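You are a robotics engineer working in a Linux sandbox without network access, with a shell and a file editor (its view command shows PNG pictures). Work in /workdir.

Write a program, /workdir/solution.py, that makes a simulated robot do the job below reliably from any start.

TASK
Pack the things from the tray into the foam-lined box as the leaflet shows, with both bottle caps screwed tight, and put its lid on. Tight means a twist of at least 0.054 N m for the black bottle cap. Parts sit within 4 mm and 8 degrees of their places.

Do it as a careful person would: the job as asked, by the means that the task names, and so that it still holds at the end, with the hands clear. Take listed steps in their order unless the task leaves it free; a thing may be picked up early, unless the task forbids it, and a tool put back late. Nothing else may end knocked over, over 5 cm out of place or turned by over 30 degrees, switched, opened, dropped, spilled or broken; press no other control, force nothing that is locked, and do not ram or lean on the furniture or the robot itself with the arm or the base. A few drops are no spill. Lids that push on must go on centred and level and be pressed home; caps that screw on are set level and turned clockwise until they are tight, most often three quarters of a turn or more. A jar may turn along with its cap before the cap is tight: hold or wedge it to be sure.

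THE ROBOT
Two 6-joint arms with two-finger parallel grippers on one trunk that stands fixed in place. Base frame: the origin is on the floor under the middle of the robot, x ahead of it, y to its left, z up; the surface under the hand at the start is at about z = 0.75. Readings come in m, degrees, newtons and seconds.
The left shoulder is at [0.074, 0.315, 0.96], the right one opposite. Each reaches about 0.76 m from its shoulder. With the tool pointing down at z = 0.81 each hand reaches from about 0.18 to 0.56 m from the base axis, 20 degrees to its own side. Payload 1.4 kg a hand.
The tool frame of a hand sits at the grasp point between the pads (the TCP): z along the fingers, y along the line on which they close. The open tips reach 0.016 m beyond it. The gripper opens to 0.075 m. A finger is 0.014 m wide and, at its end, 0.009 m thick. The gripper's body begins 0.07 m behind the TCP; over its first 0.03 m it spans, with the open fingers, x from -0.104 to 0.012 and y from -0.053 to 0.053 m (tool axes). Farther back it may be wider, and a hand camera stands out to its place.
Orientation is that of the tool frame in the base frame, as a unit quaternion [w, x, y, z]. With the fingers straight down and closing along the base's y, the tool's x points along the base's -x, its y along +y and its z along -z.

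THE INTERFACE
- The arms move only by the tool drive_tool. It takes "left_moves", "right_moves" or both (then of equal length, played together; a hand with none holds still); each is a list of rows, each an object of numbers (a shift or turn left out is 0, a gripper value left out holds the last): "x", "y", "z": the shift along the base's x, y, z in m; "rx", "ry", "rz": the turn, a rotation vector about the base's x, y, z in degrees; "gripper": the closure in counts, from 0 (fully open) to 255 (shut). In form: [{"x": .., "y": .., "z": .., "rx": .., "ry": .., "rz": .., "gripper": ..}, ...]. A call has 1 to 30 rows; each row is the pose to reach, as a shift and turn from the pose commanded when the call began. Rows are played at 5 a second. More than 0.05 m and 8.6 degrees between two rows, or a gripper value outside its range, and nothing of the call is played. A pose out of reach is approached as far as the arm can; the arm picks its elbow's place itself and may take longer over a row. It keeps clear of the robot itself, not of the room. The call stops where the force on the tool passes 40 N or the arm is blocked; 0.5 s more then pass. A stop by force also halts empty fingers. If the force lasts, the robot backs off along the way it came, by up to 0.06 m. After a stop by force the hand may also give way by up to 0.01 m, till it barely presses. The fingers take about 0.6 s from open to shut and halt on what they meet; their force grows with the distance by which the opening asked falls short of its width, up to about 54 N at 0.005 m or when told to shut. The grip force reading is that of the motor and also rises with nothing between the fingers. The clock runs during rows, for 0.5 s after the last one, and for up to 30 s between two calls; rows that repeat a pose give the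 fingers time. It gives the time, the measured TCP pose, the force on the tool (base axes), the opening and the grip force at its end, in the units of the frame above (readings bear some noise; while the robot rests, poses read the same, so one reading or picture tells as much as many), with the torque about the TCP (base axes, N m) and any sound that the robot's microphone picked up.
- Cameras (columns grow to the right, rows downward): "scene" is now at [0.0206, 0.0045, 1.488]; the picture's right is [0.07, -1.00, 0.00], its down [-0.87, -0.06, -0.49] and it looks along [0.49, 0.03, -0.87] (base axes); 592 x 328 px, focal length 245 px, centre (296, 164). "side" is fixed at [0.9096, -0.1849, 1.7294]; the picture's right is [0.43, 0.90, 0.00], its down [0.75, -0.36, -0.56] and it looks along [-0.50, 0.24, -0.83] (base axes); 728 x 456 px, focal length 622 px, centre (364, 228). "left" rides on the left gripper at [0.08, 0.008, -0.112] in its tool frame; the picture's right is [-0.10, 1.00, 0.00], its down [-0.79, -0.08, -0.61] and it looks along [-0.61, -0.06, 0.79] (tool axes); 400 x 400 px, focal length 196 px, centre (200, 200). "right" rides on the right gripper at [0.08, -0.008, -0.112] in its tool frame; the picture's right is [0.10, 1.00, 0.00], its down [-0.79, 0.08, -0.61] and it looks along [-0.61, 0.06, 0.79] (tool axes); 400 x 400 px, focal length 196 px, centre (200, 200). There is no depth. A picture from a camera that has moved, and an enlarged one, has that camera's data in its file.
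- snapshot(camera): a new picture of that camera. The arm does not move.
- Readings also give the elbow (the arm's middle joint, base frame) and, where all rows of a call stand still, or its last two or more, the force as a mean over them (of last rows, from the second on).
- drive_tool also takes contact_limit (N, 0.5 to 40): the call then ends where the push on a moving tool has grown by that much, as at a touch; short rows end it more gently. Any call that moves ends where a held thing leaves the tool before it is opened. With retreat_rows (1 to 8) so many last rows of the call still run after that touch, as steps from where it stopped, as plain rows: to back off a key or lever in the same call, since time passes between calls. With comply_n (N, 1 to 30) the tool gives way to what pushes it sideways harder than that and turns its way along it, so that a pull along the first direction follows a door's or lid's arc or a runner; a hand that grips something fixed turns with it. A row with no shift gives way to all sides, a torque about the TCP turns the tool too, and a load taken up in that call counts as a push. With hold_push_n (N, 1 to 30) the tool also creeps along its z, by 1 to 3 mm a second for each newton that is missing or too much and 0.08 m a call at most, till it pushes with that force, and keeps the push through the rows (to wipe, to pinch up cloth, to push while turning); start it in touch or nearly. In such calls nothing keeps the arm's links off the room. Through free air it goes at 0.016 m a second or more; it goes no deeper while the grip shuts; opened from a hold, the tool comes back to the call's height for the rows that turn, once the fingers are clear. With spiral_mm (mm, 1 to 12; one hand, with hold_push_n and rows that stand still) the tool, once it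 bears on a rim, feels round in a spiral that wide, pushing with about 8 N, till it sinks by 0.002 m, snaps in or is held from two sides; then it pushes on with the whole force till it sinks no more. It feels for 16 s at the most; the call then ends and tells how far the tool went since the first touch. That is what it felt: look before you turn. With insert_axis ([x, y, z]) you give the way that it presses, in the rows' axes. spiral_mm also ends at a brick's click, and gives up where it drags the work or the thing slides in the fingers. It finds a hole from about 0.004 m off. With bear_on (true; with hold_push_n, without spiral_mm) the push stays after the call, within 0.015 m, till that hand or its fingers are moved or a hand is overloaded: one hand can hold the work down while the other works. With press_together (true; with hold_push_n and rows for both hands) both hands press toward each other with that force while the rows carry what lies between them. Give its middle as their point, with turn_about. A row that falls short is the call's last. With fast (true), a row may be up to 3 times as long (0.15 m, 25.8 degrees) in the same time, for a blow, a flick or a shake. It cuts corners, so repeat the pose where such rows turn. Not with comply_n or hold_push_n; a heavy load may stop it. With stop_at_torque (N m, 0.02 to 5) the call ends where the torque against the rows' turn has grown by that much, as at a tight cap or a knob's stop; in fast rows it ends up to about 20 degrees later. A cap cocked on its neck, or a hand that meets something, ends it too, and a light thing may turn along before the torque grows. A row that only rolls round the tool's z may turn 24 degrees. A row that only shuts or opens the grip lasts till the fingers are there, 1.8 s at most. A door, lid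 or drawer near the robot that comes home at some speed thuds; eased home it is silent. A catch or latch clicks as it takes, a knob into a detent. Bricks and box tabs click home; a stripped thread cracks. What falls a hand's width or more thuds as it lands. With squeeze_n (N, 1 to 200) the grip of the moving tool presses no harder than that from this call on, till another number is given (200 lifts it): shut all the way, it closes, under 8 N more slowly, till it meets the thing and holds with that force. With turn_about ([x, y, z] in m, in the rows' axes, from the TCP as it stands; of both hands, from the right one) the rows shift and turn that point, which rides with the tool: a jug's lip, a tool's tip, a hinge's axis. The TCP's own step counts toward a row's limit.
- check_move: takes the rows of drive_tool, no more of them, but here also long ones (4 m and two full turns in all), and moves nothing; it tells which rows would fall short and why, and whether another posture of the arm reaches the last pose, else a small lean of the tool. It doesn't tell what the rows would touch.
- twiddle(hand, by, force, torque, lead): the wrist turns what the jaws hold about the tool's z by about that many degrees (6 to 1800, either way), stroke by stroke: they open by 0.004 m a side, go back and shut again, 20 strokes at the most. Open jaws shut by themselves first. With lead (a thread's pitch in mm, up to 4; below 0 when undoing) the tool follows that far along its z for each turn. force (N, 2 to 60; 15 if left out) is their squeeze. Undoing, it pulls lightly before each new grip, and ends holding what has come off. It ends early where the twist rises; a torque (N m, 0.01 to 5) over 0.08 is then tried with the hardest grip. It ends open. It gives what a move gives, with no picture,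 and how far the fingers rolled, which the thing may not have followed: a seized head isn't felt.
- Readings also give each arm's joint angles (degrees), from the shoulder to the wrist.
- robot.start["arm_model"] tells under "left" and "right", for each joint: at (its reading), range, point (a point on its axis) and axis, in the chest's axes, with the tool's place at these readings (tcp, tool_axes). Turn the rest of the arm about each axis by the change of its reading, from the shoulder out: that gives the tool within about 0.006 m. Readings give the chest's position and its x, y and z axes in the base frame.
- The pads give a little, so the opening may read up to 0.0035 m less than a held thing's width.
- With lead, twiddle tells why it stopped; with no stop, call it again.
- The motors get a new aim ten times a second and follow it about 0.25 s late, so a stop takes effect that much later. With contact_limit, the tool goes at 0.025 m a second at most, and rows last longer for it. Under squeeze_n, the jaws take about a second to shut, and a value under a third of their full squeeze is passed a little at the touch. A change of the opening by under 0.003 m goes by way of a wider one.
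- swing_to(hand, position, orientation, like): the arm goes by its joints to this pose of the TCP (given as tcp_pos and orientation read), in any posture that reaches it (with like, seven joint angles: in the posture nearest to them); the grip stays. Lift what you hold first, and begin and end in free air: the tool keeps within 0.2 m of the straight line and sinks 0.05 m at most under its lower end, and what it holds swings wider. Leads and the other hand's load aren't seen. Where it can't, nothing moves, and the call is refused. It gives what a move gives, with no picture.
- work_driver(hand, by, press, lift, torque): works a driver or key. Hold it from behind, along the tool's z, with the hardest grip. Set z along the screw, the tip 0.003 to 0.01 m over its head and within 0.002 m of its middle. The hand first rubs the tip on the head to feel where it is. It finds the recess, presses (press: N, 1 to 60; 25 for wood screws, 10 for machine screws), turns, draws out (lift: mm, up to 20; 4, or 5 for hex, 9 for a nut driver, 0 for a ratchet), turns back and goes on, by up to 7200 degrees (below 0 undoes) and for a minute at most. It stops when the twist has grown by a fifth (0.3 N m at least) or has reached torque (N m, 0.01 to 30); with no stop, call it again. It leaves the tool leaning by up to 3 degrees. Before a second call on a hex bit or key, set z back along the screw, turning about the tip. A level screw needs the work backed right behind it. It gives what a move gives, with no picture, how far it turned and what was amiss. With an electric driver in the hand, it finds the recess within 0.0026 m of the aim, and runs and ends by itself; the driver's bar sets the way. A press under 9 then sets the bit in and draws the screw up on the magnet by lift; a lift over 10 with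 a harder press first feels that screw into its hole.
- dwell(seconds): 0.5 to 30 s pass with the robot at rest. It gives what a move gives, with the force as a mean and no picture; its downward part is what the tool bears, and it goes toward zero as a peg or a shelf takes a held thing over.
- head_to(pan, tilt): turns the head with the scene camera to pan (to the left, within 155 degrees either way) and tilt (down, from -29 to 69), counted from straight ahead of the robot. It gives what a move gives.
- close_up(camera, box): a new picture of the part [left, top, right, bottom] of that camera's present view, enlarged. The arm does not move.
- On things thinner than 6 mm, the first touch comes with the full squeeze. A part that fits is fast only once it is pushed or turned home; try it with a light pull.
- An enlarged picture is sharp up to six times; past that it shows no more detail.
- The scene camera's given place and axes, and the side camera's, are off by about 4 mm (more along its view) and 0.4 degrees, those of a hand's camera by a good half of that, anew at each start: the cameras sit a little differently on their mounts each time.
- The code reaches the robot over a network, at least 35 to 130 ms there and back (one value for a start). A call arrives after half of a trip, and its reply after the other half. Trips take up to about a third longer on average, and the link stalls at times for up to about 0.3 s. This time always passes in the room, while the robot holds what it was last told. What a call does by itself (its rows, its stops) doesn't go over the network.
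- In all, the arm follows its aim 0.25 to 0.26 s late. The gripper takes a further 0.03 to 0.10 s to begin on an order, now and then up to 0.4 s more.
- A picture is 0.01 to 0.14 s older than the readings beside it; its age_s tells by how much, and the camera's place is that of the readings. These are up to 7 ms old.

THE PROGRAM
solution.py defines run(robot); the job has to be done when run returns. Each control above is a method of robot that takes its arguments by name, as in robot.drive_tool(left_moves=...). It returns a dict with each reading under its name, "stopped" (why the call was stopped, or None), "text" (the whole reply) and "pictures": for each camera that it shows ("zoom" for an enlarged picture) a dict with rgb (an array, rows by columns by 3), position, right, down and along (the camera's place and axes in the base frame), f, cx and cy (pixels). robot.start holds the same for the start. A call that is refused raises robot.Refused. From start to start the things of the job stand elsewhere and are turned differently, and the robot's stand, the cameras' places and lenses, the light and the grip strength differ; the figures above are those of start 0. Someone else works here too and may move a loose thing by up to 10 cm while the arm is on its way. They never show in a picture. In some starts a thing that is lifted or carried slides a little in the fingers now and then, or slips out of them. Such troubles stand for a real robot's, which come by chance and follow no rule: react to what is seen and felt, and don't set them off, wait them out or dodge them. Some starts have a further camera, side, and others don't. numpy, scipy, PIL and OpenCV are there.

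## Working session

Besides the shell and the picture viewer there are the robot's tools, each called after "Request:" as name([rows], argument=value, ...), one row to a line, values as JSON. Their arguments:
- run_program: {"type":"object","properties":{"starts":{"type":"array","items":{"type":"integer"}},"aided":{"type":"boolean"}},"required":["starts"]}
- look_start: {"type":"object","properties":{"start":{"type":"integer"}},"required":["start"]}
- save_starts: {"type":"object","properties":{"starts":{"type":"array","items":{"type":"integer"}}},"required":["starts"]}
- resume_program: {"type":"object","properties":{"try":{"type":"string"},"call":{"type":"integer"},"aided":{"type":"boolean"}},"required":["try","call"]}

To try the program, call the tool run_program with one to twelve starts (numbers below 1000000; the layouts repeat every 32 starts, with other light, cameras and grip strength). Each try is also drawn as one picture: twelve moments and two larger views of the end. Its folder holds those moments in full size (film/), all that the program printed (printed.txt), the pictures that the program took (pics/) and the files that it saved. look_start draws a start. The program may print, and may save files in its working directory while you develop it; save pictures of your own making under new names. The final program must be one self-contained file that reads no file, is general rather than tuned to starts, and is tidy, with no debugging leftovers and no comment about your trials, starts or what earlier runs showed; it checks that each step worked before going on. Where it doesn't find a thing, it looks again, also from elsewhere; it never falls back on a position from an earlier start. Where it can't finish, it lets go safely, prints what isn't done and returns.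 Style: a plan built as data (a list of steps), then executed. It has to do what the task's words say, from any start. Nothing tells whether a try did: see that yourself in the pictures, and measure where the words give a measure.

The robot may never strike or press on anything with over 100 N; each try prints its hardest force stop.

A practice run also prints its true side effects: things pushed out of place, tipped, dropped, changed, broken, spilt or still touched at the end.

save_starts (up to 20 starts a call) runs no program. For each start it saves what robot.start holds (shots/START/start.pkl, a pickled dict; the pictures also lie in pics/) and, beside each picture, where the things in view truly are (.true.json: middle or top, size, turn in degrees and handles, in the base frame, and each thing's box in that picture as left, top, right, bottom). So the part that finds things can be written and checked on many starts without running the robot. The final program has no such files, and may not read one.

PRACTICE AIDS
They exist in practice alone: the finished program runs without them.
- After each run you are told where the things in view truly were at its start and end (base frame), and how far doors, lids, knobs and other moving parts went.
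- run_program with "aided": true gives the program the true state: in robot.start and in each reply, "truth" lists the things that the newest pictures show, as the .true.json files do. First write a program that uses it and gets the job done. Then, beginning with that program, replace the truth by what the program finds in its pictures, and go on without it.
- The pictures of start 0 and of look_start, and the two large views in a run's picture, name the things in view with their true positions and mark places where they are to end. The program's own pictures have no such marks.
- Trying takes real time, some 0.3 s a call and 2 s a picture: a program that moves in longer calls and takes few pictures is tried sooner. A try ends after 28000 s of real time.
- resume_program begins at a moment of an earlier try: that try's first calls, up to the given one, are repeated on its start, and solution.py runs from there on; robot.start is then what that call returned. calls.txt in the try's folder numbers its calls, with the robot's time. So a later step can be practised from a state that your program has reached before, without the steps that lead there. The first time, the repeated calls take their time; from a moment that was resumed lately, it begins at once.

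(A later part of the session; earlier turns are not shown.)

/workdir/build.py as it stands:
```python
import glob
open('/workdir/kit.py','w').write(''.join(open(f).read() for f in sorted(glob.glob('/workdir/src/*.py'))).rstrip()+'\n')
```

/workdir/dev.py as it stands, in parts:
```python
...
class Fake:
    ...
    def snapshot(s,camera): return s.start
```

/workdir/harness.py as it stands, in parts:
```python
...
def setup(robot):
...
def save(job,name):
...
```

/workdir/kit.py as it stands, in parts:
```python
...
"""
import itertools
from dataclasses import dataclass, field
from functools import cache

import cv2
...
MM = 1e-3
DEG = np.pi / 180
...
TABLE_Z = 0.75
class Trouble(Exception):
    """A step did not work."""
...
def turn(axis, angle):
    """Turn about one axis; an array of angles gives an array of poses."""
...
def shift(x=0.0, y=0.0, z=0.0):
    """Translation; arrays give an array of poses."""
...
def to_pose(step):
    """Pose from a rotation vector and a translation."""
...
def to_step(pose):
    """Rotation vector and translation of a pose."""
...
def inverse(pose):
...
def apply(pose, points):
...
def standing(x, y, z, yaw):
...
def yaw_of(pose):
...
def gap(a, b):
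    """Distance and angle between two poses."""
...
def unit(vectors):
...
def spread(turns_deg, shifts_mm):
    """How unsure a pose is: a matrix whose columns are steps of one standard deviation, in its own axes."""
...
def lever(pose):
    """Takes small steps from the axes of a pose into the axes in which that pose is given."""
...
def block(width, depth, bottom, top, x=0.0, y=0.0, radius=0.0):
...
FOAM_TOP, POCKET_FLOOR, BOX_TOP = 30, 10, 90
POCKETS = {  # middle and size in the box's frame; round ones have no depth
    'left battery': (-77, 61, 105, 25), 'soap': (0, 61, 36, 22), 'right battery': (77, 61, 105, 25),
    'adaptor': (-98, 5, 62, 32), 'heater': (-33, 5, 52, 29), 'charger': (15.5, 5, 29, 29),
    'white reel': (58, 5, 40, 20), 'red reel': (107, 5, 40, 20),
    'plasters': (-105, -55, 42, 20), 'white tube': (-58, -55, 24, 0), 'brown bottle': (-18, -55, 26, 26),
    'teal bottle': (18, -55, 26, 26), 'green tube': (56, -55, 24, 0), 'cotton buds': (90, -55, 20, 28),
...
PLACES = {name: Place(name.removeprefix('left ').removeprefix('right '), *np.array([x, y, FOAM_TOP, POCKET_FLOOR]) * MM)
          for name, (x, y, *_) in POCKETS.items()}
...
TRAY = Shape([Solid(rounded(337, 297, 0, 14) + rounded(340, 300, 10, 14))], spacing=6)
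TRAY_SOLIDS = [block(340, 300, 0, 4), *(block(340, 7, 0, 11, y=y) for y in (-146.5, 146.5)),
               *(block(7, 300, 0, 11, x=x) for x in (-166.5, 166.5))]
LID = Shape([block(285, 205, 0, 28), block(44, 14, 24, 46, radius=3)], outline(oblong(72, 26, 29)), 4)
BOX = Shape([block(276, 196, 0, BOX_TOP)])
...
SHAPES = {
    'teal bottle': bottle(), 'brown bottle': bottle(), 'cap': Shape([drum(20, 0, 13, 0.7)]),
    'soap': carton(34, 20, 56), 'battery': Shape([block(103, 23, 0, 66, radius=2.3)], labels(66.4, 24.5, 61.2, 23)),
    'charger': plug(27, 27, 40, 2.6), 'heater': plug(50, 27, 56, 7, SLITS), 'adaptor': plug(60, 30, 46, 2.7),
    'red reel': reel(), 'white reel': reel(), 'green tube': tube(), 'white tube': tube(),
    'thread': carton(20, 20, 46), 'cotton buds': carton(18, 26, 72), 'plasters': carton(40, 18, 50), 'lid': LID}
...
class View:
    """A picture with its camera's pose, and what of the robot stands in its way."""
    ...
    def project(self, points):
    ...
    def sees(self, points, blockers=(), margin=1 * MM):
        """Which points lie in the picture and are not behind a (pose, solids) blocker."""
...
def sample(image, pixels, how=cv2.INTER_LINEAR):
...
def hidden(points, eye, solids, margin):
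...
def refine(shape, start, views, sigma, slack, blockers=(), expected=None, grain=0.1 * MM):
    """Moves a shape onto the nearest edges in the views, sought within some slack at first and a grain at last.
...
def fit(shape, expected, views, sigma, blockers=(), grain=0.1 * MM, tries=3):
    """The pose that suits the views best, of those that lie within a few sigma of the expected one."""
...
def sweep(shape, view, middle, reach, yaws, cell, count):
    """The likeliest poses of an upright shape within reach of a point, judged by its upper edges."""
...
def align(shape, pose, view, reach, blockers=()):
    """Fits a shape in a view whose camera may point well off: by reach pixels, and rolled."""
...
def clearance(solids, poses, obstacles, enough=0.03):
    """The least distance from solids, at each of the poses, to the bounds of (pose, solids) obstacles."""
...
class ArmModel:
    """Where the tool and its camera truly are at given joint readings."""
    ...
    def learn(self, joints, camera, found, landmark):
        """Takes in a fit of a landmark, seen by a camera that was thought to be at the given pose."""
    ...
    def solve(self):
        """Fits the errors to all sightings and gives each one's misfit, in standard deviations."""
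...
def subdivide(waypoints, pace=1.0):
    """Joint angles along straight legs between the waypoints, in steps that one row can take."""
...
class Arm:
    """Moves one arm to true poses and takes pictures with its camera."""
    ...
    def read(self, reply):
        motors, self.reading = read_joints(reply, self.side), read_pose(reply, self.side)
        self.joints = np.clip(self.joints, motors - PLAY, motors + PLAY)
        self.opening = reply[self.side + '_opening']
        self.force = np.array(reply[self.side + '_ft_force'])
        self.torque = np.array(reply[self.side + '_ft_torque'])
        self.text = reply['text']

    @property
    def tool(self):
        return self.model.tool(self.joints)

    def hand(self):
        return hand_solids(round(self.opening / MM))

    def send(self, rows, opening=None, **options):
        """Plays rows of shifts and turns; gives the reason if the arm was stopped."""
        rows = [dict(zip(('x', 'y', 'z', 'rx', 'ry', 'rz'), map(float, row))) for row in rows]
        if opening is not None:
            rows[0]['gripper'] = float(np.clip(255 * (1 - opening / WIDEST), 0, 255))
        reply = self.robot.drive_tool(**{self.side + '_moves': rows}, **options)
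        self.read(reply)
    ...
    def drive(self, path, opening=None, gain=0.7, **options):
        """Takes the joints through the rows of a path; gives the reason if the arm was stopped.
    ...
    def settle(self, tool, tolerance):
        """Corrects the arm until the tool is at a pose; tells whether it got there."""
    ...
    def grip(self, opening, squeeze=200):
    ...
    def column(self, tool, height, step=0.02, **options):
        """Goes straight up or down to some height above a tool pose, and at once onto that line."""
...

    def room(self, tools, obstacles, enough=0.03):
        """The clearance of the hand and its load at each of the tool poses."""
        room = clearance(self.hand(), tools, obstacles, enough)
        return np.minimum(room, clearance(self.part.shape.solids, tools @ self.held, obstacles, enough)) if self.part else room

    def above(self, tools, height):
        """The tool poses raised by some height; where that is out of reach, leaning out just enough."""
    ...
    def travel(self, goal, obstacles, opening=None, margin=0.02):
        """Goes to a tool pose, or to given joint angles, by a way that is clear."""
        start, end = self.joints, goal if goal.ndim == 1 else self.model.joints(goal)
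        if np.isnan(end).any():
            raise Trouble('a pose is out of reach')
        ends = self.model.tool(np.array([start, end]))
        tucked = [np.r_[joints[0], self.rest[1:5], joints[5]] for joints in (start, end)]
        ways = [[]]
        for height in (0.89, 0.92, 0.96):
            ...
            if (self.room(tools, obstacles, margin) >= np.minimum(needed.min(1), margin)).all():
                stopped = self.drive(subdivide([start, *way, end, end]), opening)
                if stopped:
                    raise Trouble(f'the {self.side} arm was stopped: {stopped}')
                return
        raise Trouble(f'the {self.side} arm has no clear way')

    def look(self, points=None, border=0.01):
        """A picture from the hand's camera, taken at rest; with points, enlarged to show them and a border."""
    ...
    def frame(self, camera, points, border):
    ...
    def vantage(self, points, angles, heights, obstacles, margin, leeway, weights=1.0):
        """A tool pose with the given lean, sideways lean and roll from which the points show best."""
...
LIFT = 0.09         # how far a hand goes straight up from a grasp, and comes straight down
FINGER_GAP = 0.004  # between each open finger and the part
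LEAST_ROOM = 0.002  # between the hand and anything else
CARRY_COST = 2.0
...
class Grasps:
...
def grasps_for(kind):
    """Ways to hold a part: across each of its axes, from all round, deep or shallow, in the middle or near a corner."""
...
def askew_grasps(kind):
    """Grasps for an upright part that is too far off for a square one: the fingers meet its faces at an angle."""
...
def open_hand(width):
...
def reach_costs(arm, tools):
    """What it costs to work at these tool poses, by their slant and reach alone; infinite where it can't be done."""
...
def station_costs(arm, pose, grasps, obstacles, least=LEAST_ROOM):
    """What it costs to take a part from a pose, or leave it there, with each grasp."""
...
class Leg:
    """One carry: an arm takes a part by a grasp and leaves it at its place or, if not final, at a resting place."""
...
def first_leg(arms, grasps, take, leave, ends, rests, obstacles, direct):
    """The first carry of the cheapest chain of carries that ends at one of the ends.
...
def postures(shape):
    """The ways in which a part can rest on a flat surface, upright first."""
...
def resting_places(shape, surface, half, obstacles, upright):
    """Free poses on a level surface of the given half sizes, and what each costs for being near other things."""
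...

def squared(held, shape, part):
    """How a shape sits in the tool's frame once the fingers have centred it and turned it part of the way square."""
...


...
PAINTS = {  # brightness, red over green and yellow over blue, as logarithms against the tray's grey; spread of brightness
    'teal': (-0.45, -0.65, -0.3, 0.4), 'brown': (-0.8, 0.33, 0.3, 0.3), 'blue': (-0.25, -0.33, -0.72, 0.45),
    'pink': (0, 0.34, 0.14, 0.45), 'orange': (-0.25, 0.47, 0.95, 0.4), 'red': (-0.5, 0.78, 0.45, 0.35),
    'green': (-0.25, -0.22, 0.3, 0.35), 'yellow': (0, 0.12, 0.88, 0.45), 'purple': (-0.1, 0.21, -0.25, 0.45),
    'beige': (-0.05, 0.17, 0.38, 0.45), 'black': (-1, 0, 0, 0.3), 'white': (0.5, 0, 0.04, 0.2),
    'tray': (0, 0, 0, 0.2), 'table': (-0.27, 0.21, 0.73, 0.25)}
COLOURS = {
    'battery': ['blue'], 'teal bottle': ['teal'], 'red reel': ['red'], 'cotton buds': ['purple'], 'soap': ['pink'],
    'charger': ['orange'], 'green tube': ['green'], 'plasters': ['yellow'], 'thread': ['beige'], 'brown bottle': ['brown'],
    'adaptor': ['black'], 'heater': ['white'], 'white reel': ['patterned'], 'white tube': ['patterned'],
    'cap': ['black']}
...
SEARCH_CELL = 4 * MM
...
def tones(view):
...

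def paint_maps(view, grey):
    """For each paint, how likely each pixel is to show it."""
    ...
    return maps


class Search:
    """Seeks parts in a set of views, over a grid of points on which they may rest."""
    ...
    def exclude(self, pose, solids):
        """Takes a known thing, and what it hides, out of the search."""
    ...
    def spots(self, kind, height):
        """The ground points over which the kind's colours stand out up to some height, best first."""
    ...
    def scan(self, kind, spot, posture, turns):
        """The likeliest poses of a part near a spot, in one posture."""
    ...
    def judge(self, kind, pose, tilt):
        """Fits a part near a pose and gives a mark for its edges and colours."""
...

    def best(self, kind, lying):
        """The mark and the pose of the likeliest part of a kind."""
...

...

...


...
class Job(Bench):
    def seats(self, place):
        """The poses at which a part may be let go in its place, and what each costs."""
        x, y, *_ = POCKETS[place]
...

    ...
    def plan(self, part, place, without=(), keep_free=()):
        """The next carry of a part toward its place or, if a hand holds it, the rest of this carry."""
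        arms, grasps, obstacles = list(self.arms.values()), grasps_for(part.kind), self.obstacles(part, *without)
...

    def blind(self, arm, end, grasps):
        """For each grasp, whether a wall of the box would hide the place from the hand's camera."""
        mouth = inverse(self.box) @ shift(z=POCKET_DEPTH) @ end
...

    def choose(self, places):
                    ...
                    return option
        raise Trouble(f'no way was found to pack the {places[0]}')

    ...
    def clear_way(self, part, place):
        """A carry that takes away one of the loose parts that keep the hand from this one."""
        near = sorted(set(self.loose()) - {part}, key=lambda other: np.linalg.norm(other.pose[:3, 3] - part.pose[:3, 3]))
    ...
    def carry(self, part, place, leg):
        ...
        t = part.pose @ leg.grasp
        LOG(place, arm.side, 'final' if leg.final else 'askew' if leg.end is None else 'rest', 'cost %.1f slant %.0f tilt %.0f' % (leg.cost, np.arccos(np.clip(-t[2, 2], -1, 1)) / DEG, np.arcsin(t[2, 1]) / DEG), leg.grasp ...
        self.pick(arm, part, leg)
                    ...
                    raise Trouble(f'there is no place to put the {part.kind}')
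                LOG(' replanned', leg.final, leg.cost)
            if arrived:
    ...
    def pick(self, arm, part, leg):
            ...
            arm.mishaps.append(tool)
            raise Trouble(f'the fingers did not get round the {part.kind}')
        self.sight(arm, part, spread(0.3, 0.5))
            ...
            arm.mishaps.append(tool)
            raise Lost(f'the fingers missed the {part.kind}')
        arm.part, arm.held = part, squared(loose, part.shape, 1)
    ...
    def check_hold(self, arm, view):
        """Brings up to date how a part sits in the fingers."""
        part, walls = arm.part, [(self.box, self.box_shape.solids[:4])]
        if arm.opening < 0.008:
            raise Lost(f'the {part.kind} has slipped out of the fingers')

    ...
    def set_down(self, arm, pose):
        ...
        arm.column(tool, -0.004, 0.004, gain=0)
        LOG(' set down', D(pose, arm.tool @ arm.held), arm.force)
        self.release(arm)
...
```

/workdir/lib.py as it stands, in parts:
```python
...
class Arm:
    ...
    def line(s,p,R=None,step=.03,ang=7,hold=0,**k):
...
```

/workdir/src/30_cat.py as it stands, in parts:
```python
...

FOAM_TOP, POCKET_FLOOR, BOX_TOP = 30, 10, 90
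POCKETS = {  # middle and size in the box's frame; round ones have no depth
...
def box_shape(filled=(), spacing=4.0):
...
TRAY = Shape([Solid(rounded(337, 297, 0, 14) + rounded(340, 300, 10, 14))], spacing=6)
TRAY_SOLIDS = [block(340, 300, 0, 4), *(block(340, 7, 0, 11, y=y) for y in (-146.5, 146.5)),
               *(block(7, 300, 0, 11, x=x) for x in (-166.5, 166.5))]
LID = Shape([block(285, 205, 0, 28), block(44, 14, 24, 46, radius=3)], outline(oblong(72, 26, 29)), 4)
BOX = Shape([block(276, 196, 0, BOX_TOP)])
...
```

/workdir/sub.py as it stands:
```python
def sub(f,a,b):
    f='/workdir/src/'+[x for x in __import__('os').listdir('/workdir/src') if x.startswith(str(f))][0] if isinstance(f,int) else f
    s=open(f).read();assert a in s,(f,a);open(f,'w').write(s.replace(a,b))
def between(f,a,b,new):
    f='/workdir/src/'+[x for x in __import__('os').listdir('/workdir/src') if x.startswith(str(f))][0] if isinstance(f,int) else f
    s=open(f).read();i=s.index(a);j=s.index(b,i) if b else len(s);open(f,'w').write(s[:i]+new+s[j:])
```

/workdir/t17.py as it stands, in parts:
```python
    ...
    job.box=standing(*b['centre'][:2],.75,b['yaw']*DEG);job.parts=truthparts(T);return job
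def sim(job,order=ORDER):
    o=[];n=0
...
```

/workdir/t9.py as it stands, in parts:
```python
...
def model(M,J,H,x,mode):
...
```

```bash
cd /workdir; cat > src/70_job.py <<'EOF'
# ---------------------------------------------------------------- what is where

CALIBRATION_ANGLES = [  # lean, sideways lean and roll of the tool, in degrees, for the left arm
    (15, 0, 0), (20, 12, -45), (15, -15, -90), (30, 15, -100), (35, -12, -30), (12, 18, 20), (30, -10, 60),
    (15, 12, 100), (8, -18, 85), (45, 0, 10)]
SURVEY_ANGLES = [(0, 0, 0), (10, 0, -90), (10, 0, 90), (25, 0, 0), (30, 0, -70), (30, 0, 70), (5, 0, -110),
                 (5, 0, 110), (40, 0, 20), (10, 0, -40), (10, 0, 40), (40, 0, -20)]


class Lost(Trouble):
    """Something is not where it was."""


@dataclass(eq=False)
class Part:
    kind: str
    pose: np.ndarray
    place: str = None   # the name of its place in the box, once it is there

    @property
    def shape(self):
        return SHAPES[self.kind]

    @property
    def body(self):
        return self.pose, self.shape.solids

    @property
    def corners(self):
        return apply(self.pose, self.shape.corners)

    def doubt(self, turns_deg, shifts_mm):
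        """A spread about and along the base's axes."""
        return lever(inverse(self.pose) @ shift(*self.pose[:3, 3])) @ spread(turns_deg, shifts_mm)


def on_table(pose):
    return standing(*pose[:2, 3], TABLE_Z, yaw_of(pose))


def grid(frame, xs, ys, step):
    """Points that cover a rectangle in a frame's plane."""
    x, y = np.meshgrid(np.arange(*xs, step), np.arange(*ys, step))
    return apply(frame, np.dstack([x, y, 0 * x]))


class Bench:
    """The arms, and what is known of the things on the table."""

    def __init__(self, robot):
        self.robot = robot
        self.arms = {side: Arm(robot, side) for side in ('left', 'right')}
        self.box = self.tray = self.lid = None
        self.parts = []
        self.phantoms = []  # what was taken for a part and turned out to be none
        self.fixed = [(shift(0.5, 0, TABLE_Z), [block(1500, 2500, -100, 0)])]

    def holder(self):
        return next((arm for arm in self.arms.values() if arm.part), None)

    def loose(self, kind=None):
        return [part for part in self.parts if not part.place and kind in (None, part.kind)]

    def packed(self, place):
        return next((part for part in self.parts if part.place == place), None)

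    def missing(self):
        """The kind of each part that has not been found."""
        wanted = Counter(place.kind for place in PLACES.values()) - Counter(part.kind for part in self.parts)
        return [kind for kind in COLOURS for _ in range(wanted[kind])]

    def obstacles(self, *without):
        """All that is known to stand about."""
        without += tuple(arm.part for arm in self.arms.values())
        things = [(self.box, box_shape().solids), (self.tray, TRAY_SOLIDS)]
        things += [part.body for part in self.parts if part not in without]
        return self.fixed + [(pose, solids) for pose, solids in things if pose is not None]

    def blockers(self, *without):
        """All that is known to block a view."""
        held = [(arm.tool @ arm.held, arm.part.shape.solids) for arm in self.arms.values() if arm.part not in (None, *without)]
        return self.obstacles(*without)[len(self.fixed):] + held

    def surroundings(self):
        """The obstacles for long moves, which keep above whatever may stand on the table unseen."""
        return self.obstacles() + [(shift(0.5, 0, TABLE_Z), [block(1500, 2500, 0, 80)])]

    def park(self, *arms):
        for arm in arms or self.arms.values():
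            if abs(arm.joints - arm.rest).max() > 3 * DEG:
                arm.travel(arm.rest, self.surroundings())

    def call(self, arm):
        """Makes room for an arm."""
        self.park(*(other for other in self.arms.values() if other is not arm))
        return arm

    # ------------------------------------------------------------ the box, the tray and the lid

    def scene(self):
        self.park()
        return View(self.robot.snapshot(camera='scene')['pictures']['scene'])

    def spot(self, shape, view, middle, reach, yaws):
        """Finds a large thing on the table in the head's picture."""
        guesses = sweep(shape, view, (*middle, TABLE_Z), reach, yaws, 4 * MM, 6)
        found = max((refine(shape, guess, [view], spread((0, 0, 5), (20, 20, 3)), 4 * MM) for guess in guesses),
                    key=lambda found: found.support)
        LOG('spot', round(found.support, 2), found.count, found.pose[:3, 3], yaw_of(found.pose) / DEG)
        return on_table(found.pose)

    def find_furniture(self):
        view = self.scene()
        facing = np.arange(-125, -54, 2.5) * DEG
        self.box = self.spot(box_shape(spacing=6), view, (0.42, -0.05), (0.25, 0.35), np.r_[facing, facing + np.pi])
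        x, y = self.box[:2, 3]
        self.tray = self.spot(TRAY, view, (x + 0.05, y + 0.33), (0.15, 0.13), np.arange(-15, 16, 1.5) * DEG)
        self.lid = Part('lid', self.spot(LID, view, (x, y - 0.35), (0.15, 0.15), facing))
        self.parts = [self.lid]
        behind = apply(self.box, BOX.corners)[:, X].max()
        leaflet = shift(behind, self.tray[Y, 3] - 0.18, TABLE_Z) @ turn(Y, 25 * DEG)
        self.fixed[1:] = [(leaflet, [block(400, 500, 0, 320, x=200, y=-250)])]

    def follow_furniture(self):
        """Finds the box and the lid anew in the head's picture; tells whether the box has been moved."""
        view, turns = self.scene(), np.arange(-40, 41, 2.5) * DEG
        if not self.lid.place and not self.holder_of(self.lid):
            pose = self.spot(LID, view, self.lid.pose[:2, 3], (0.13, 0.13), yaw_of(self.lid.pose) + turns)
            if (np.array(gap(pose, self.lid.pose)) > (0.012, 2 * DEG)).any():
                self.lid.pose = pose
        pose = self.spot(self.box_edges(6), view, self.box[:2, 3], (0.13, 0.13), yaw_of(self.box) + turns)
        moved = (np.array(gap(pose, self.box)) > (0.004, 1 * DEG)).any()
        LOG('follow', D(self.box, pose), moved)
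        if moved:
            self.move_box(pose)
        return moved

    def holder_of(self, part):
        return next((arm for arm in self.arms.values() if arm.part is part), None)

    def box_edges(self, spacing):
        return box_shape(frozenset(part.place for part in self.parts), spacing)

    def move_box(self, pose):
        for part in self.parts:
            if part.place:
                part.pose = pose @ inverse(self.box) @ part.pose
        self.box = pose

    def check_box(self, view, near, sigma):
        """Brings the box's pose up to date, as it shows around a pose near which the hand is to work."""
        found = fit(self.box_edges(3), self.box, [view], lever(inverse(self.box) @ near) @ sigma, self.blockers()[1:])
        LOG(' box', round(found.support, 2), found.count, D(near, found.pose @ inverse(self.box) @ near))
        SHOW(view, box_shape(), found.pose)
        if found.count > 25 and found.support < 0.6:
            raise Lost('the box is not where it was')
        self.move_box(found.pose)

    def calibrate(self, side):
        """Learns how far an arm's readings are off, from pictures of the box."""
        arm = self.call(self.arms[side])
        arm.model = ArmModel(side, arm.model.mount)
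        mirror = np.array([1, 1, 1] if side == 'left' else [1, -1, -1])
        points = apply(self.box, [(x * MM, y * MM, FOAM_TOP * MM) for x, y, *_ in POCKETS.values()])
        misfits = np.zeros(0)
        for angles in CALIBRATION_ANGLES:
            doubt = 1 / (1 + len(misfits))
            tool = arm.vantage(points, mirror * angles, 0.875 + 0.075 * doubt + np.array([0, 0.03, 0.06]),
                               self.surroundings(), 0.03 + 0.05 * doubt, (4 + 12 * doubt) * DEG)
            if tool is None:
                continue
            arm.travel(tool, self.surroundings(), opening=0, margin=0.03 + 0.03 * doubt)
            view = arm.look()
            found = align(box_shape(), self.box, view, int(15 + 45 * doubt))
            if found.support > 0.55:
                arm.model.learn(arm.joints, view.pose, found, self.box)
                misfits = arm.model.solve()
        LOG('cal', arm.side, misfits.round(1))
        if self.follow_furniture():
            raise Lost('the box was moved')
        if (misfits < 2).sum() < 6:
            raise Trouble(f'the {side} camera has not seen enough of the box')

    # ------------------------------------------------------------ the parts

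    def tour(self, arm, points, count):
        """Pictures from several sides that between them show the points."""
        views, need = [], np.ones(len(points))
        for angles in SURVEY_ANGLES[:count]:
            tool = self.call(arm).vantage(points, angles, [0.87, 0.9, 0.93], self.surroundings(), 0.025, 4 * DEG, need)
            if tool is not None:
                arm.travel(tool, self.surroundings(), opening=0)
                views.append(arm.look())
                near = np.linalg.norm(points - views[-1].pose[:3, 3], axis=1) < 0.36
                need[views[-1].sees(points) & near] *= 0.35
        return views

    def ground(self, points):
        """The points, put on what lies under them."""
        heights = np.full(points.shape[:-1], TABLE_Z)
        for pose, half, height in ((self.tray, TRAY.high, TRAY_FLOOR), (self.lid.pose, LID.high, LID_TOP),
                                   (self.box, BOX.high, FOAM_TOP)):
            heights[(abs(apply(inverse(pose), points)) < half)[..., :2].all(-1)] = TABLE_Z + height * MM
        return np.concatenate([points[..., :2], heights[..., None]], -1)

    def survey(self):
        """Makes sure of the parts that are known and seeks the others: about the tray, then the box, then the lid."""
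        left, right = self.arms.values()
        area = self.tray, (-0.22, 0.33), (-0.19, 0.31)
        views = self.tour(left, grid(*area, 0.06).reshape(-1, 3) + [0.03, 0.03, 0.03], 12)
        self.place_tray(views)
        grey = tone_of(views, grid(self.tray, (-0.16, 0.16), (-0.14, 0.14), 0.01), 'tray')
        self.seek(left, views, grey, area, [(self.box, BOX.solids)])
        if self.missing():
            area = self.box, (-0.22, 0.22), (-0.2, 0.2)
            views = self.tour(left, grid(*area, 0.06).reshape(-1, 3) + [0, 0, 0.03], 9)
            self.seek(left, views, grey, area, [(self.box, box_shape().solids)])
        if self.missing() or any(part is not self.lid and part.pose[Y, 3] < self.box[Y, 3] for part in self.loose()):
            area = self.lid.pose, (-0.25, 0.25), (-0.2, 0.2)
            views = self.tour(right, grid(*area, 0.06).reshape(-1, 3) + [0, 0, 0.03], 9)
            grey = tone_of(views, grid(self.lid.pose @ shift(z=LID_TOP * MM), (-0.13, 0.13), (-0.09, 0.09), 0.01), 'white')
            self.seek(right, views, grey, area, [(self.box, BOX.solids)])
        if self.missing():
            raise Trouble('not found: ' + ', '.join(self.missing()))

    def place_tray(self, views):
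        fits = []
        for x, y in ((0, 0), (0.035, 0), (-0.035, 0), (0, 0.035), (0, -0.035), (0.07, 0), (-0.07, 0)):
            fits.append(fit(TRAY, self.tray @ shift(x, y), views, spread((0.1, 0.1, 1.5), (12, 12, 1)), self.blockers()[2:]))
            LOG('tray', round(fits[-1].support, 2), fits[-1].count, D(self.tray, fits[-1].pose))
            if fits[-1].support > 0.72:
                break
        self.tray = on_table(max(fits, key=lambda found: found.support).pose)

    def seek(self, arm, views, grey, area, known):
        """Forgets the loose parts that the views show to be gone, and adds the missing ones that they show."""
        for part in self.loose():
            found = self.glance(part, [view for view in views if Search.distance(view, part.pose[:3, 3]) < 0.4])
            if part is not self.lid and found.count > 60 and found.support < 0.45:
                LOG('gone', part.kind, found.support, found.count)
                self.parts.remove(part)
        if not self.missing():
            return
        search = Search(views, grey, self.ground(grid(*area, SEARCH_CELL)))
        for body in known + [part.body for part in self.parts]:
            search.exclude(*body)
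        for sure in (True, False, False):
            for kind in self.missing():
                mark, pose = search.best(kind, False, self.phantoms)
                if mark < 0.8 and not sure:
                    mark, pose = max((mark, pose), search.best(kind, True, self.phantoms), key=lambda one: one[0])
                LOG('seek', kind, sure, round(mark, 2), pose[:3, 3], pose[2, 2].round(1))
                part = Part(kind, pose)
                if mark > 0.8 or (mark > 0.6 and not sure and self.confirm(arm, part)):
                    self.parts.append(part)
                    search.exclude(*part.body)

    def confirm(self, arm, part):
        """Whether enlarged pictures from close by show a part that may be there."""
        views = []
        for angles in SURVEY_ANGLES[:6]:
            tool = arm.vantage(part.corners, angles, [0.87, 0.9], self.surroundings(), 0.025, 4 * DEG)
            if tool is not None and len(views) < 3:
                arm.travel(tool, self.surroundings())
                views.append(arm.look(part.corners, 0.02))
        found = fit(part.shape, part.pose, views, part.doubt((1, 1, 4), (3, 3, 1)), self.blockers())
        LOG('confirm', part.kind, round(found.support, 2), found.count, D(part.pose, found.pose))
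        if found.support < 0.5:
            self.phantoms.append(part)
            return False
        part.pose = found.pose
        return True

    def glance(self, part, views):
        return refine(part.shape, part.pose, views, part.doubt((0.3, 0.3, 1.5), (2, 2, 1)), 2 * MM, self.blockers(part))

    def sight(self, arm, part, turns_deg, shifts_mm, border=0.01):
        """Looks at a part where it rests and brings its pose up to date."""
        view = arm.look(part.corners, border)
        found = fit(part.shape, part.pose, [view], part.doubt(turns_deg, shifts_mm), self.blockers(part))
        LOG(' sight', round(found.support, 2), found.count, D(part.pose, found.pose))
        SHOW(view, part.shape, found.pose)
        if found.support < 0.45:
            raise Lost(f'the {part.kind} is not where it was')
        part.pose = found.pose
        return view

    def check_around(self, arm):
        """Makes sure that the things under a hand, which it must keep clear of, have not been moved."""
        view = arm.look()
        found = refine(self.box_edges(4), self.box, [view], spread(0.5, 3), 3 * MM, self.blockers()[1:])
        LOG(' around box', round(found.support, 2), found.count)
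        if found.count > 100 and found.support < 0.4:
            raise Lost('the box is not where it was')
        for part in self.loose():
            if part is not arm.part and np.linalg.norm(part.pose[:2, 3] - arm.tool[:2, 3]) < 0.2:
                found = self.glance(part, [view])
                if found.count > 25 and found.support < 0.45:
                    wide = found.support
                    found = self.glance(part, [arm.look(part.corners, 0.02)])
                    LOG(' around', part.kind, round(wide, 2), round(found.support, 2), found.count)
                    if found.count > 25 and found.support < 0.33:
                        raise Lost(f'the {part.kind} is not where it was')


EOF
cat > e1.py <<'EOF'
from sub import *
sub(10,'import itertools\nfrom dataclasses import dataclass, field\n','import itertools\nfrom collections import Counter\nfrom dataclasses import dataclass\n')
sub(30,'FOAM_TOP, POCKET_FLOOR, BOX_TOP = 30, 10, 90','FOAM_TOP, POCKET_FLOOR, BOX_TOP, TRAY_FLOOR, LID_TOP = 30, 10, 90, 4, 28')
sub(30,'block(340, 300, 0, 4)','block(340, 300, 0, TRAY_FLOOR)')
sub(30,'block(285, 205, 0, 28)','block(285, 205, 0, LID_TOP)')
sub(62,'''def paint_maps(''','''def tone_of(views, points, paint):
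    """How grey shows in the views, judged by a surface of a known paint."""
    points = points.reshape(-1, 3)
    seen = np.concatenate([sample(tones(view), view.project(points)[None])[0][view.sees(points)] for view in views])
    return np.median(seen, 0) - PAINTS[paint][:3]


def paint_maps(''')
between(62,'    def best(',None,'''    def best(self, kind, lying, phantoms):
        """The mark and the pose of the likeliest part of a kind, other than the phantoms."""
        shape, found = SHAPES[kind], []
        turns = 0 if kind == 'cap' and not lying else 1 + lying

        def around(spot, stances):
            for stance in stances:
                for guess in self.scan(kind, spot, stance, turns):
                    mark, pose = self.judge(kind, guess, 3 if lying else 0.1)
                    false = any(other.kind == kind and gap(other.pose, pose)[0] < 0.008 for other in phantoms)
                    found.append((mark - false, pose, spot[Z], stance))
            return max(found, key=lambda one: one[0])

        for count, spot in enumerate(self.spots(kind, 0.02 if lying else shape.size[Z])):
            mark, pose, level, stance = around(spot, postures(shape)[1:] if lying else [np.eye(4)])
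            if mark > 0.8 - 0.01 * count:
                break
        return around(np.r_[apply(pose, shape.middle)[0, :2], level], [stance])[:2]


''')
between(60,'def squared(',None,'''def squared(held, kind, part):
    """How a part sits in the tool's frame once the fingers have centred it and turned it some of the way square."""
    pads, axis = np.array([0, 0, 0.01]), abs(held[Y, :3]).argmax()
    across = unit(held[:3, :2] @ held[Y, :2]) if kind == 'cap' and axis != Z else held[:3, axis] * np.sign(held[Y, axis])
    offset = across * (across @ (apply(held, SHAPES[kind].middle)[0] - pads))
    twist = unit(np.cross(across, [0, 1, 0])) * np.arccos(min(across[Y], 1))
    return shift(*pads) @ to_pose(np.r_[twist * part, 0, 0, 0]) @ shift(*-pads - offset) @ held


''')
sub(55,'''                stopped = self.drive(subdivide([start, *way, end, end]), opening)
                if stopped:
                    raise Trouble(f'the {self.side} arm was stopped: {stopped}')
                return
''','''                stopped = self.drive(subdivide([start, *way, end, end]), opening)
                if stopped and gap(self.tool, ends[1])[0] > 0.01:
                    raise Trouble(f'the {self.side} arm was stopped: {stopped}')
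                return
''')
EOF
python e1.py
cat > src/75_work.py <<'EOF'
# ---------------------------------------------------------------- carrying parts

SQUEEZE = 30  # N


class Packer(Bench):
    errand = None   # the place that the carried part is meant for, and the room that it is to leave free

    def seats(self, name):
        """The poses at which a part may be let go in its place, and what each costs."""
        place = PLACES[name]
        if place.kind == 'cap':
            bottle = self.packed(name.replace('cap', 'bottle'))
            yaws = np.arange(0, 360, 30) * DEG
            return shift(*bottle.pose[:2, 3] - self.box[:2, 3]) @ self.box @ shift(z=place.floor) @ turn(Z, yaws), 0 * yaws
        ways = [(0, 0, 0)] if name == 'lid' else [(0, 0, 0), (0.007, 0, 0.4)]
        if abs(place.y) > 0.04:
            ways += [(0.011, np.sign(place.y) * tilt * DEG, 0.5 + 0.15 * tilt) for tilt in (4, 8)]
        poses = [shift(place.x, place.y, place.floor + drop) @ turn(X, tilt) @ turn(Z, yaw)
                 for drop, tilt, _ in ways for yaw in (0, np.pi)]
        return self.box @ np.array(poses), np.repeat([cost for *_, cost in ways], 2)

    def rests(self, part, keep_free=()):
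        """The free poses on the tray and the lid at which a part may be set down, and what each costs."""
        if part is self.lid:
            return part.home[None], np.zeros(1)
        others = [other.body for other in self.parts if other not in (part, self.lid)]
        others += [(self.box, BOX.solids), (self.lid.pose, LID.solids[1:]), *self.fixed[1:], *keep_free]
        upright = part.pose[Z, Z] > 0.7
        on_tray = resting_places(part.shape, self.tray @ shift(z=TRAY_FLOOR * MM), (0.157, 0.137), others, upright)
        on_lid = resting_places(part.shape, self.lid.pose @ shift(z=LID_TOP * MM), (0.13, 0.09), others, upright)
        return np.concatenate([on_tray[0], on_lid[0]]), np.r_[on_tray[1], on_lid[1] + 0.8]

    def plan(self, part, place, keep_free=(), without=()):
        """The next carry of a part toward its place or, if a hand holds it, the rest of this carry."""
        arms, grasps, obstacles = list(self.arms.values()), grasps_for(part.kind), self.obstacles(part, *without)
        holder = self.holder_of(part)
        if holder:
            grasps = Grasps(np.concatenate([grasps.tools, [inverse(holder.held)]]), np.r_[grasps.widths, holder.opening],
                            np.r_[grasps.costs, 3])
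            take = np.full((len(arms), len(grasps.costs)), np.inf)
            take[arms.index(holder), -1] = -3
        else:
            take = np.array([station_costs(arm, part.pose, grasps, obstacles) for arm in arms])
        if keep_free:
            ends, leave = [None], np.zeros((1, take.size))
        else:
            ends, prices = self.seats(place)
            leave = np.array([np.concatenate([station_costs(arm, end, grasps, obstacles) + price + 0.8 * self.blind(arm, end, grasps)
                                              for arm in arms]) for end, price in zip(ends, prices)])
        leg = first_leg(arms, grasps, take.ravel(), leave, ends, lambda: self.rests(part, keep_free), obstacles, not keep_free)
        cost = leg.cost if leg else np.inf
        if not holder and part is not self.lid and part.pose[Z, Z] > 0.95 and take.min() > 0.7:
            askew = askew_grasps(part.kind)
            for arm in arms:
                costs = station_costs(arm, part.pose, askew, obstacles) + askew.costs + 2.5 * CARRY_COST + leave.min()
                if costs.min() < cost:
                    cost, best = costs.min(), costs.argmin()
                    leg = Leg(arm, askew.tools[best], askew.widths[best], None, False, cost)
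        return leg

    def blind(self, arm, end, grasps):
        """For each grasp, whether a wall of the box would hide the place from the hand's camera."""
        mouth = inverse(self.box) @ shift(z=0.02) @ end
        return hidden((mouth @ grasps.tools @ arm.model.mount)[:, :3, 3], mouth[:3, 3], box_shape().solids[:4], 0)

    def choose(self, places):
        """The next carry for one of the places: its part, its errand and its leg."""
        for place in places:
            options = [(part, (place, ()), self.plan(part, place)) for part in self.loose(PLACES[place].kind)]
            options = [option for option in options if option[2]]
            if options:
                return min(options, key=lambda option: option[2].cost)
        for place in places:
            for part in self.loose(PLACES[place].kind):
                option = self.clear_way(part, place)
                if option:
                    return option
        raise Trouble(f'no way was found to pack the {places[0]}')

    def clear_way(self, part, place):
        """A carry that takes away one of the loose parts that keep the hand from this one."""
        near = sorted(set(self.loose()) - {part, self.lid}, key=lambda other: gap(other.pose, part.pose)[0])
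        for without in [*([other] for other in near[:6]), *itertools.combinations(near[:5], 2), near]:
            leg = self.plan(part, place, (), without)
            if leg is None:
                continue
            hand = [(leg.arm.above(part.pose @ leg.grasp, height), open_hand(leg.width)) for height in (0, 0.03)]
            for other in without:
                if clearance(other.shape.solids, other.pose, hand)[0] < 0.006:
                    aside = self.plan(other, None, hand)
                    if aside:
                        return other, (None, hand), aside
        return None

    def pack(self, *places):
        """Puts parts into these places, in any order."""
        for _ in range(10 * len(places)):
            waiting = [place for place in places if not self.packed(place)]
            if not waiting:
                return
            arm, leg = self.holder(), None
            if not arm:
                part, self.errand, leg = self.choose(waiting)
                arm = leg.arm
                t = part.pose @ leg.grasp
                LOG(part.kind, self.errand[0], arm.side, 'final' if leg.final else 'askew' if leg.end is None else 'rest', 'cost %.1f slant %.0f tilt %.0f' % (leg.cost, np.arccos(np.clip(-t[2, 2], -1, 1)) / DEG, np.arcsin(t[2, 1]) / DEG), leg.grasp[:3, 3] / MM, leg.grasp[:3, 1])
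                self.pick(arm, part, leg)
            self.deliver(arm, leg)
        raise Trouble(f'the {waiting[0]} does not get to its place')

    def deliver(self, arm, leg):
        """Takes the part in a hand to its place or to a resting place."""
        part, arrived = arm.part, False
        for _ in range(5):
            if not self.still_fits(arm, leg):
                leg, arrived = self.plan(part, *self.errand) or self.way_back(arm), False
                LOG(' replanned', leg.final, leg.cost)
            if arrived:
                break
            self.hover(arm, leg.end @ inverse(arm.held))
            part.pose, before = arm.tool @ arm.held, self.box
            view = arm.look(np.vstack([part.corners, leg.end[:3, 3]]), 0.07)
            self.check_hold(arm, view)
            if leg.final:
                self.check_box(view, leg.end, spread(0.5, (4, 4, 2)))
                leg.end = self.box @ inverse(before) @ leg.end
            else:
                self.check_around(arm)
            arrived = True
        else:
            raise Trouble(f'the {part.kind} keeps moving in the fingers')
        if leg.final:
            self.insert(arm, self.errand[0], inverse(self.box) @ leg.end)
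        else:
            self.set_down(arm, leg.end)

    def hold_cost(self, arm, pose, least):
        """What it costs to leave the part in a hand at a pose, as it now sits in the fingers."""
        hold = Grasps(inverse(arm.held)[None], np.array([arm.opening]), np.zeros(1))
        return station_costs(arm, pose, hold, self.obstacles(), least)[0]

    def still_fits(self, arm, leg):
        return leg is not None and leg.end is not None and self.hold_cost(arm, leg.end, LEAST_ROOM / 3) < np.inf

    def way_back(self, arm):
        """A leg that takes the part in a hand to any resting place."""
        poses, prices = self.rests(arm.part)
        costs = reach_costs(arm, poses @ inverse(arm.held)) + prices
        for best in np.argsort(costs)[:150]:
            if self.hold_cost(arm, poses[best], LEAST_ROOM) < np.inf:
                return Leg(arm, inverse(arm.held), arm.opening, poses[best], False, costs[best])
        raise Trouble(f'there is no place to put the {arm.part.kind}')

    def hover(self, arm, tool, opening=None):
        self.call(arm).travel(arm.above(tool, LIFT), self.surroundings(), opening)
        arm.settle(arm.above(tool, LIFT), 0.004)

    def reach_round(self, arm, part, grasp, width):
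        """Brings the open fingers round a part, looking at it on the way down."""
        self.hover(arm, part.pose @ grasp, width + 2 * FINGER_GAP)
        self.sight(arm, part, (0.3, 0.3, 3), (4, 4, 1), 0.02)
        self.check_around(arm)
        arm.column(part.pose @ grasp, 0.03)
        arm.settle(arm.above(part.pose @ grasp, 0.03), 0.002)
        self.sight(arm, part, (0.3, 0.3, 1), (1, 1, 0.7))
        tool = part.pose @ grasp
        arm.column(tool, 0, 0.01, gain=0)
        LOG(' down', D(tool, arm.tool), arm.force)
        if gap(tool, arm.tool)[0] > 0.005 or not arm.settle(tool, 0.0015):
            arm.mishaps.append(tool)
            raise Trouble(f'the fingers did not get round the {part.kind}')

    def pick(self, arm, part, leg):
        self.reach_round(arm, part, leg.grasp, leg.width)
        self.sight(arm, part, 0.3, 0.5)
        tool = arm.tool
        arm.grip(0, SQUEEZE)
        LOG(' grip', arm.opening, leg.width, D(tool, arm.tool), arm.force)
        if arm.empty:
            arm.mishaps.append(tool)
            raise Lost(f'the fingers missed the {part.kind}')
        shares = (1, 0.7, 0.4, 0) if leg.end is None else (1,)
        arm.taken = [squared(inverse(tool) @ part.pose, part.kind, share) for share in shares]
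        arm.part, arm.held = part, arm.taken[0]
        arm.rise()
        self.check_hold(arm, arm.look(apply(arm.tool @ arm.held, part.shape.corners), 0.02))
        LOG(' opening', arm.opening)

    def check_hold(self, arm, view):
        """Brings up to date how a part sits in the fingers."""
        part, walls = arm.part, [(self.box, box_shape().solids[:4])]
        if arm.empty:
            raise Lost(f'the {part.kind} has slipped out of the fingers')

        def near(held, turns, shifts):
            return fit(part.shape, arm.tool @ held, [view], lever(inverse(held)) @ spread(turns, shifts), walls)

        if len(arm.taken) > 1:
            fits = [near(held, 3, 2) for held in arm.taken]
            LOG(' askew', [(round(f.support, 2), D(arm.taken[0], inverse(arm.tool) @ f.pose)) for f in fits], D(arm.taken[0], arm.taken[-1]))
            arm.taken = [inverse(arm.tool) @ max(fits, key=lambda found: found.support).pose]
        found, slid = near(arm.taken[0], 0.8, 0.7), near(arm.taken[0], (1, 6, 1), (4, 0.7, 4))
        if max(found.support, slid.support) < 0.5:
            slid = max(slid, near(arm.taken[0], (1, 15, 1), (8, 0.7, 8)), key=lambda one: one.support)
        LOG(' hold', round(found.support, 2), round(slid.support, 2), found.count, D(arm.taken[0], inverse(arm.tool) @ found.pose), D(arm.taken[0], inverse(arm.tool) @ slid.pose))
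        if slid.support > found.support + 0.07:
            found, arm.taken = slid, [inverse(arm.tool) @ slid.pose]
        SHOW(view, part.shape, found.pose)
        part.pose, arm.held = found.pose, inverse(arm.tool) @ found.pose

    def insert(self, arm, name, seat):
        """Lowers the part in a hand into its place, to a pose in the box's frame, and lets it go."""
        part, place = arm.part, PLACES[name]
        mouth = shift(z=place.mouth - seat[Z, 3]) @ seat

        def lower(height):
            arm.column(self.box @ mouth @ inverse(arm.held), height)
            arm.settle(arm.above(self.box @ mouth @ inverse(arm.held), height), 0.0006 + 0.1 * height)

        lower(0.012)
        for nudge in [(0, 0), (0, 0), (1, 0), (-1, 0), (0, 1), (0, -1)]:
            part.pose = arm.tool @ arm.held
            view = arm.look(np.vstack([part.corners, apply(self.box @ mouth, part.shape.corners[::2])]), 0.03)
            self.check_hold(arm, view)
            self.check_box(view, self.box @ mouth, spread(0.3, 1.5))
            LOG(' at', D(self.box @ mouth, part.pose))
            lower(0.003)
            arm.column(self.box @ shift(*np.array(nudge) * MM) @ seat @ inverse(arm.held), 0, 0.006, gain=0)
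            LOG(' in', D(self.box @ mouth, arm.tool @ arm.held), arm.force)
            if (inverse(self.box) @ arm.tool @ arm.held)[Z, 3] < place.mouth - min(0.006, (place.mouth - place.floor) / 2):
                break
            arm.column(self.box @ mouth @ inverse(arm.held), 0.005, gain=0)
        else:
            arm.mishaps.append(self.box @ seat @ inverse(arm.held))
            raise Trouble(f'the {part.kind} does not go into its place')
        part.pose = arm.tool @ arm.held
        self.release(arm)
        self.check_seat(arm, part, name, standing(*seat[:2, 3], place.floor, yaw_of(seat)))

    def check_seat(self, arm, part, name, home):
        """Counts a part as packed if it has settled at a pose in the box's frame."""
        view = arm.look(part.corners, 0.03)
        released = inverse(self.box) @ part.pose
        self.check_box(view, part.pose, spread(0.3, 1.5))
        seated, stuck = (fit(part.shape, self.box @ pose, [view], spread(1.5, (1, 1, 2)), self.blockers(part))
                         for pose in (home, released))
        found = stuck if stuck.support > seated.support + 0.07 else seated
        part.pose = found.pose
        LOG(' seated', round(seated.support, 2), round(stuck.support, 2), D(self.box @ home, seated.pose), D(self.box @ home, stuck.pose))
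        SHOW(view, part.shape, found.pose)
        if found.support < 0.45:
            raise Lost(f'the {part.kind} is not in its place')
        distance, angle = gap(self.box @ home, found.pose)
        if distance < 0.0035 and angle < 6 * DEG:
            part.pose, part.place = self.box @ home, name

    def release(self, arm):
        arm.grip(arm.opening + 2 * FINGER_GAP + 1 * MM)
        arm.part = None
        arm.rise()

    def set_down(self, arm, pose):
        part, tool = arm.part, pose @ inverse(arm.held)
        arm.column(tool, 0.008)
        arm.settle(arm.above(tool, 0.008), 0.0015)
        arm.column(tool, -0.004, 0.004, gain=0)
        LOG(' set down', D(pose, arm.tool @ arm.held), arm.force)
        if (arm.tool @ arm.held)[Z, 3] > pose[Z, 3] + 0.004:
            arm.mishaps.append(tool)
            raise Trouble(f'something is in the way of the {part.kind}')
        part.pose = pose
        self.release(arm)
        self.sight(arm, part, (0.3, 0.3, 3), (3, 3, 1), 0.02)


EOF
cat > src/99_dev.py <<'EOF'
def LOG(*words):
    pass


def SHOW(*words):
    pass


def D(a, b):
    step = to_step(inverse(a) @ b)
    return '[%.1f %.1f %.1f | %.1f %.1f %.1f]' % (*step[3:] / MM, *step[:3] / DEG)


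def TEXT(text):
    return [line for line in text.split('\n') if not line.startswith(('left_', 'right_', 'chest', 't:', 'right joints', 'left joints'))]
EOF
cat > src/80_run.py <<'EOF'
class Job(Packer):
    pass


EOF
cat > e1.py <<'EOF'
from sub import *
sub(55,'''    def hand(self):''','''    @property
    def empty(self):
        """Whether the shut fingers have nothing between them."""
        return self.opening < 0.008

    def hand(self):''')
sub(55,'''    def room(self,''','''    def rise(self):
        """Goes straight up from where the hand has worked, slowly at first."""
        tool = self.tool
        self.column(tool, 0.025, 0.01)
        self.column(tool, LIFT)
        self.settle(self.above(tool, LIFT), 0.004)

    def room(self,''')
EOF
python e1.py; python build.py; cat > solution.py <<'EOF'
import sys
sys.path.insert(0,'/workdir')
from harness import *
def run(robot):
    R,LOG=setup(robot)
    try:
        job=Job(R);job.find_furniture()
        R.tag='calR';job.calibrate('right');R.tag='calL';job.calibrate('left');R.tag='survey';job.survey()
        save(job,'job0.pkl');LOG('saved',0);R.tag='pack'
        job.pack('teal bottle','brown bottle');save(job,'job1.pkl');LOG('saved',1)
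        job.pack('teal cap');save(job,'job2.pkl');LOG('saved',2)
    except Exception:
        LOG(traceback.format_exc());print(traceback.format_exc()[-300:])
EOF
sed -i 's/^def sim(job,order=ORDER):/def sim(job,order=ORDER):/' t17.py; python -c "import kit"
```

```text
(no output)
```

Request:
run_program(starts=[64,67])

```text
start 64: the program ran to its end; ended at 267 s after 135 calls; force stops 0; side effects: none; picture: runs/017_start64/film.png
truly, at the start (base frame, m): foam-lined travel box middle [0.38, 0.036, 0.795], turned -90.0 degrees; brown bath oil bottle middle [0.295, 0.238, 0.785], turned 89.0 degrees; teal mouthwash bottle middle [0.342, 0.413, 0.785], turned 140.0 degrees; blue travel battery middle [0.573, 0.435, 0.787], turned -90.0 degrees; blue travel battery middle [0.573, 0.295, 0.787], turned -90.0 degrees; pink soap carton middle [0.524, 0.235, 0.782], turned -162.0 degrees; black travel adaptor middle [0.499, 0.549, 0.781], turned 159.0 degrees; white mat heater middle [0.652, 0.357, 0.786], turned -157.0 degrees; orange cube charger middle [0.445, 0.33, 0.782], turned -90.0 degrees; white cable reel middle [0.505, 0.36, 0.784], turned -24.0 degrees; red cable reel middle [0.401, 0.465, 0.784], turned -5.0 degrees; white shower gel tube middle [0.354, 0.253, 0.792], turned -157.0 degrees; green hand cream tube middle [0.531, 0.311, 0.792], turned -69.0 degrees; yellow plaster carton middle [0.33, 0.315, 0.779], turned -179.0 degrees; purple cotton bud carton middle [0.489, 0.447, 0.79], turned -107.0 degrees; beige thread carton middle [0.392, 0.378, 0.777], turned -1.0 degrees
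truly, at the end (base frame, m): foam-lined travel box middle [0.38, 0.036, 0.795], turned -90.0 degrees; brown bath oil bottle middle [0.326, 0.055, 0.791], turned -90.0 degrees; teal mouthwash bottle middle [0.325, 0.018, 0.791], turned 89.0 degrees; blue travel battery middle [0.573, 0.435, 0.787], turned -90.0 degrees; blue travel battery middle [0.573, 0.295, 0.787], turned -90.0 degrees; pink soap carton middle [0.524, 0.235, 0.782], turned -162.0 degrees; black travel adaptor middle [0.499, 0.549, 0.781], turned 159.0 degrees; white mat heater middle [0.652, 0.357, 0.786], turned -157.0 degrees; orange cube charger middle [0.445, 0.33, 0.782], turned -90.0 degrees; white cable reel middle [0.505, 0.36, 0.784], turned -24.0 degrees; red cable reel middle [0.401, 0.465, 0.784], turned -5.0 degrees; white shower gel tube middle [0.354, 0.253, 0.792], turned -157.0 degrees; green hand cream tube middle [0.531, 0.311, 0.792], turned -69.0 degrees; yellow plaster carton middle [0.33, 0.315, 0.779], turned -179.0 degrees; purple cotton bud carton middle [0.489, 0.447, 0.79], turned -107.0 degrees; beige thread carton middle [0.392, 0.378, 0.777], turned -1.0 degrees
ne 1730, in pick
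    self.reach_round(arm, part, leg.grasp, leg.width)
    ~~~~~~~~~~~~~~~~^^^^^^^^^^^^^^^^^^^^^^^^^^^^^^^^^
  File "/workdir/kit.py", line 1727, in reach_round
    raise Trouble(f'the fingers did not get round the {part.kind}')
kit.Trouble: the fingers did not get round the battery

start 67: the program ran to its end; ended at 158 s after 80 calls; force stops 0; side effects: none; picture: runs/017_start67/film.png
truly, at the start (base frame, m): foam-lined travel box middle [0.433, -0.152, 0.795], turned -90.0 degrees; brown bath oil bottle middle [0.413, 0.141, 0.785], turned 171.0 degrees; teal mouthwash bottle middle [0.626, 0.155, 0.785], turned -15.0 degrees; blue travel battery middle [0.623, 0.235, 0.787], turned -90.0 degrees; blue travel battery middle [0.695, 0.138, 0.783], turned -79.0 degrees; pink soap carton middle [0.466, 0.131, 0.782], turned -30.0 degrees; black travel adaptor middle [0.558, 0.394, 0.781], turned 164.0 degrees; white mat heater middle [0.572, 0.141, 0.79], turned -82.0 degrees; orange cube charger middle [0.62, 0.107, 0.782], turned 68.0 degrees; white cable reel middle [0.53, 0.054, 0.784], turned 149.0 degrees; red cable reel middle [0.564, 0.217, 0.784], turned 48.0 degrees; white shower gel tube middle [0.47, 0.083, 0.792], turned -64.0 degrees; green hand cream tube middle [0.638, 0.032, 0.792], turned 149.0 degrees; yellow plaster carton middle [0.348, 0.141, 0.779], turned 60.0 degrees; purple cotton bud carton middle [0.447, 0.178, 0.79], turned 87.0 degrees; beige thread carton middle [0.41, 0.213, 0.777], turned -162.0 degrees
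truly, at the end (base frame, m): foam-lined travel box middle [0.433, -0.152, 0.795], turned -90.0 degrees; brown bath oil bottle middle [0.413, 0.141, 0.785], turned 171.0 degrees; teal mouthwash bottle middle [0.626, 0.155, 0.785], turned -15.0 degrees; blue travel battery middle [0.623, 0.235, 0.787], turned -90.0 degrees; blue travel battery middle [0.695, 0.138, 0.783], turned -79.0 degrees; pink soap carton middle [0.466, 0.131, 0.782], turned -30.0 degrees; black travel adaptor middle [0.558, 0.394, 0.781], turned 164.0 degrees; white mat heater middle [0.572, 0.141, 0.79], turned -82.0 degrees; orange cube charger middle [0.62, 0.107, 0.782], turned 68.0 degrees; white cable reel middle [0.53, 0.054, 0.784], turned 149.0 degrees; red cable reel middle [0.564, 0.217, 0.784], turned 48.0 degrees; white shower gel tube middle [0.47, 0.083, 0.792], turned -64.0 degrees; green hand cream tube middle [0.638, 0.032, 0.792], turned 149.0 degrees; yellow plaster carton middle [0.348, 0.141, 0.779], turned 60.0 degrees; purple cotton bud carton middle [0.447, 0.178, 0.79], turned 87.0 degrees; beige thread carton middle [0.41, 0.213, 0.777], turned -162.0 degrees
730, in pick
    self.reach_round(arm, part, leg.grasp, leg.width)
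    ~~~~~~~~~~~~~~~~^^^^^^^^^^^^^^^^^^^^^^^^^^^^^^^^^
  File "/workdir/kit.py", line 1727, in reach_round
    raise Trouble(f'the fingers did not get round the {part.kind}')
kit.Trouble: the fingers did not get round the teal bottle
```

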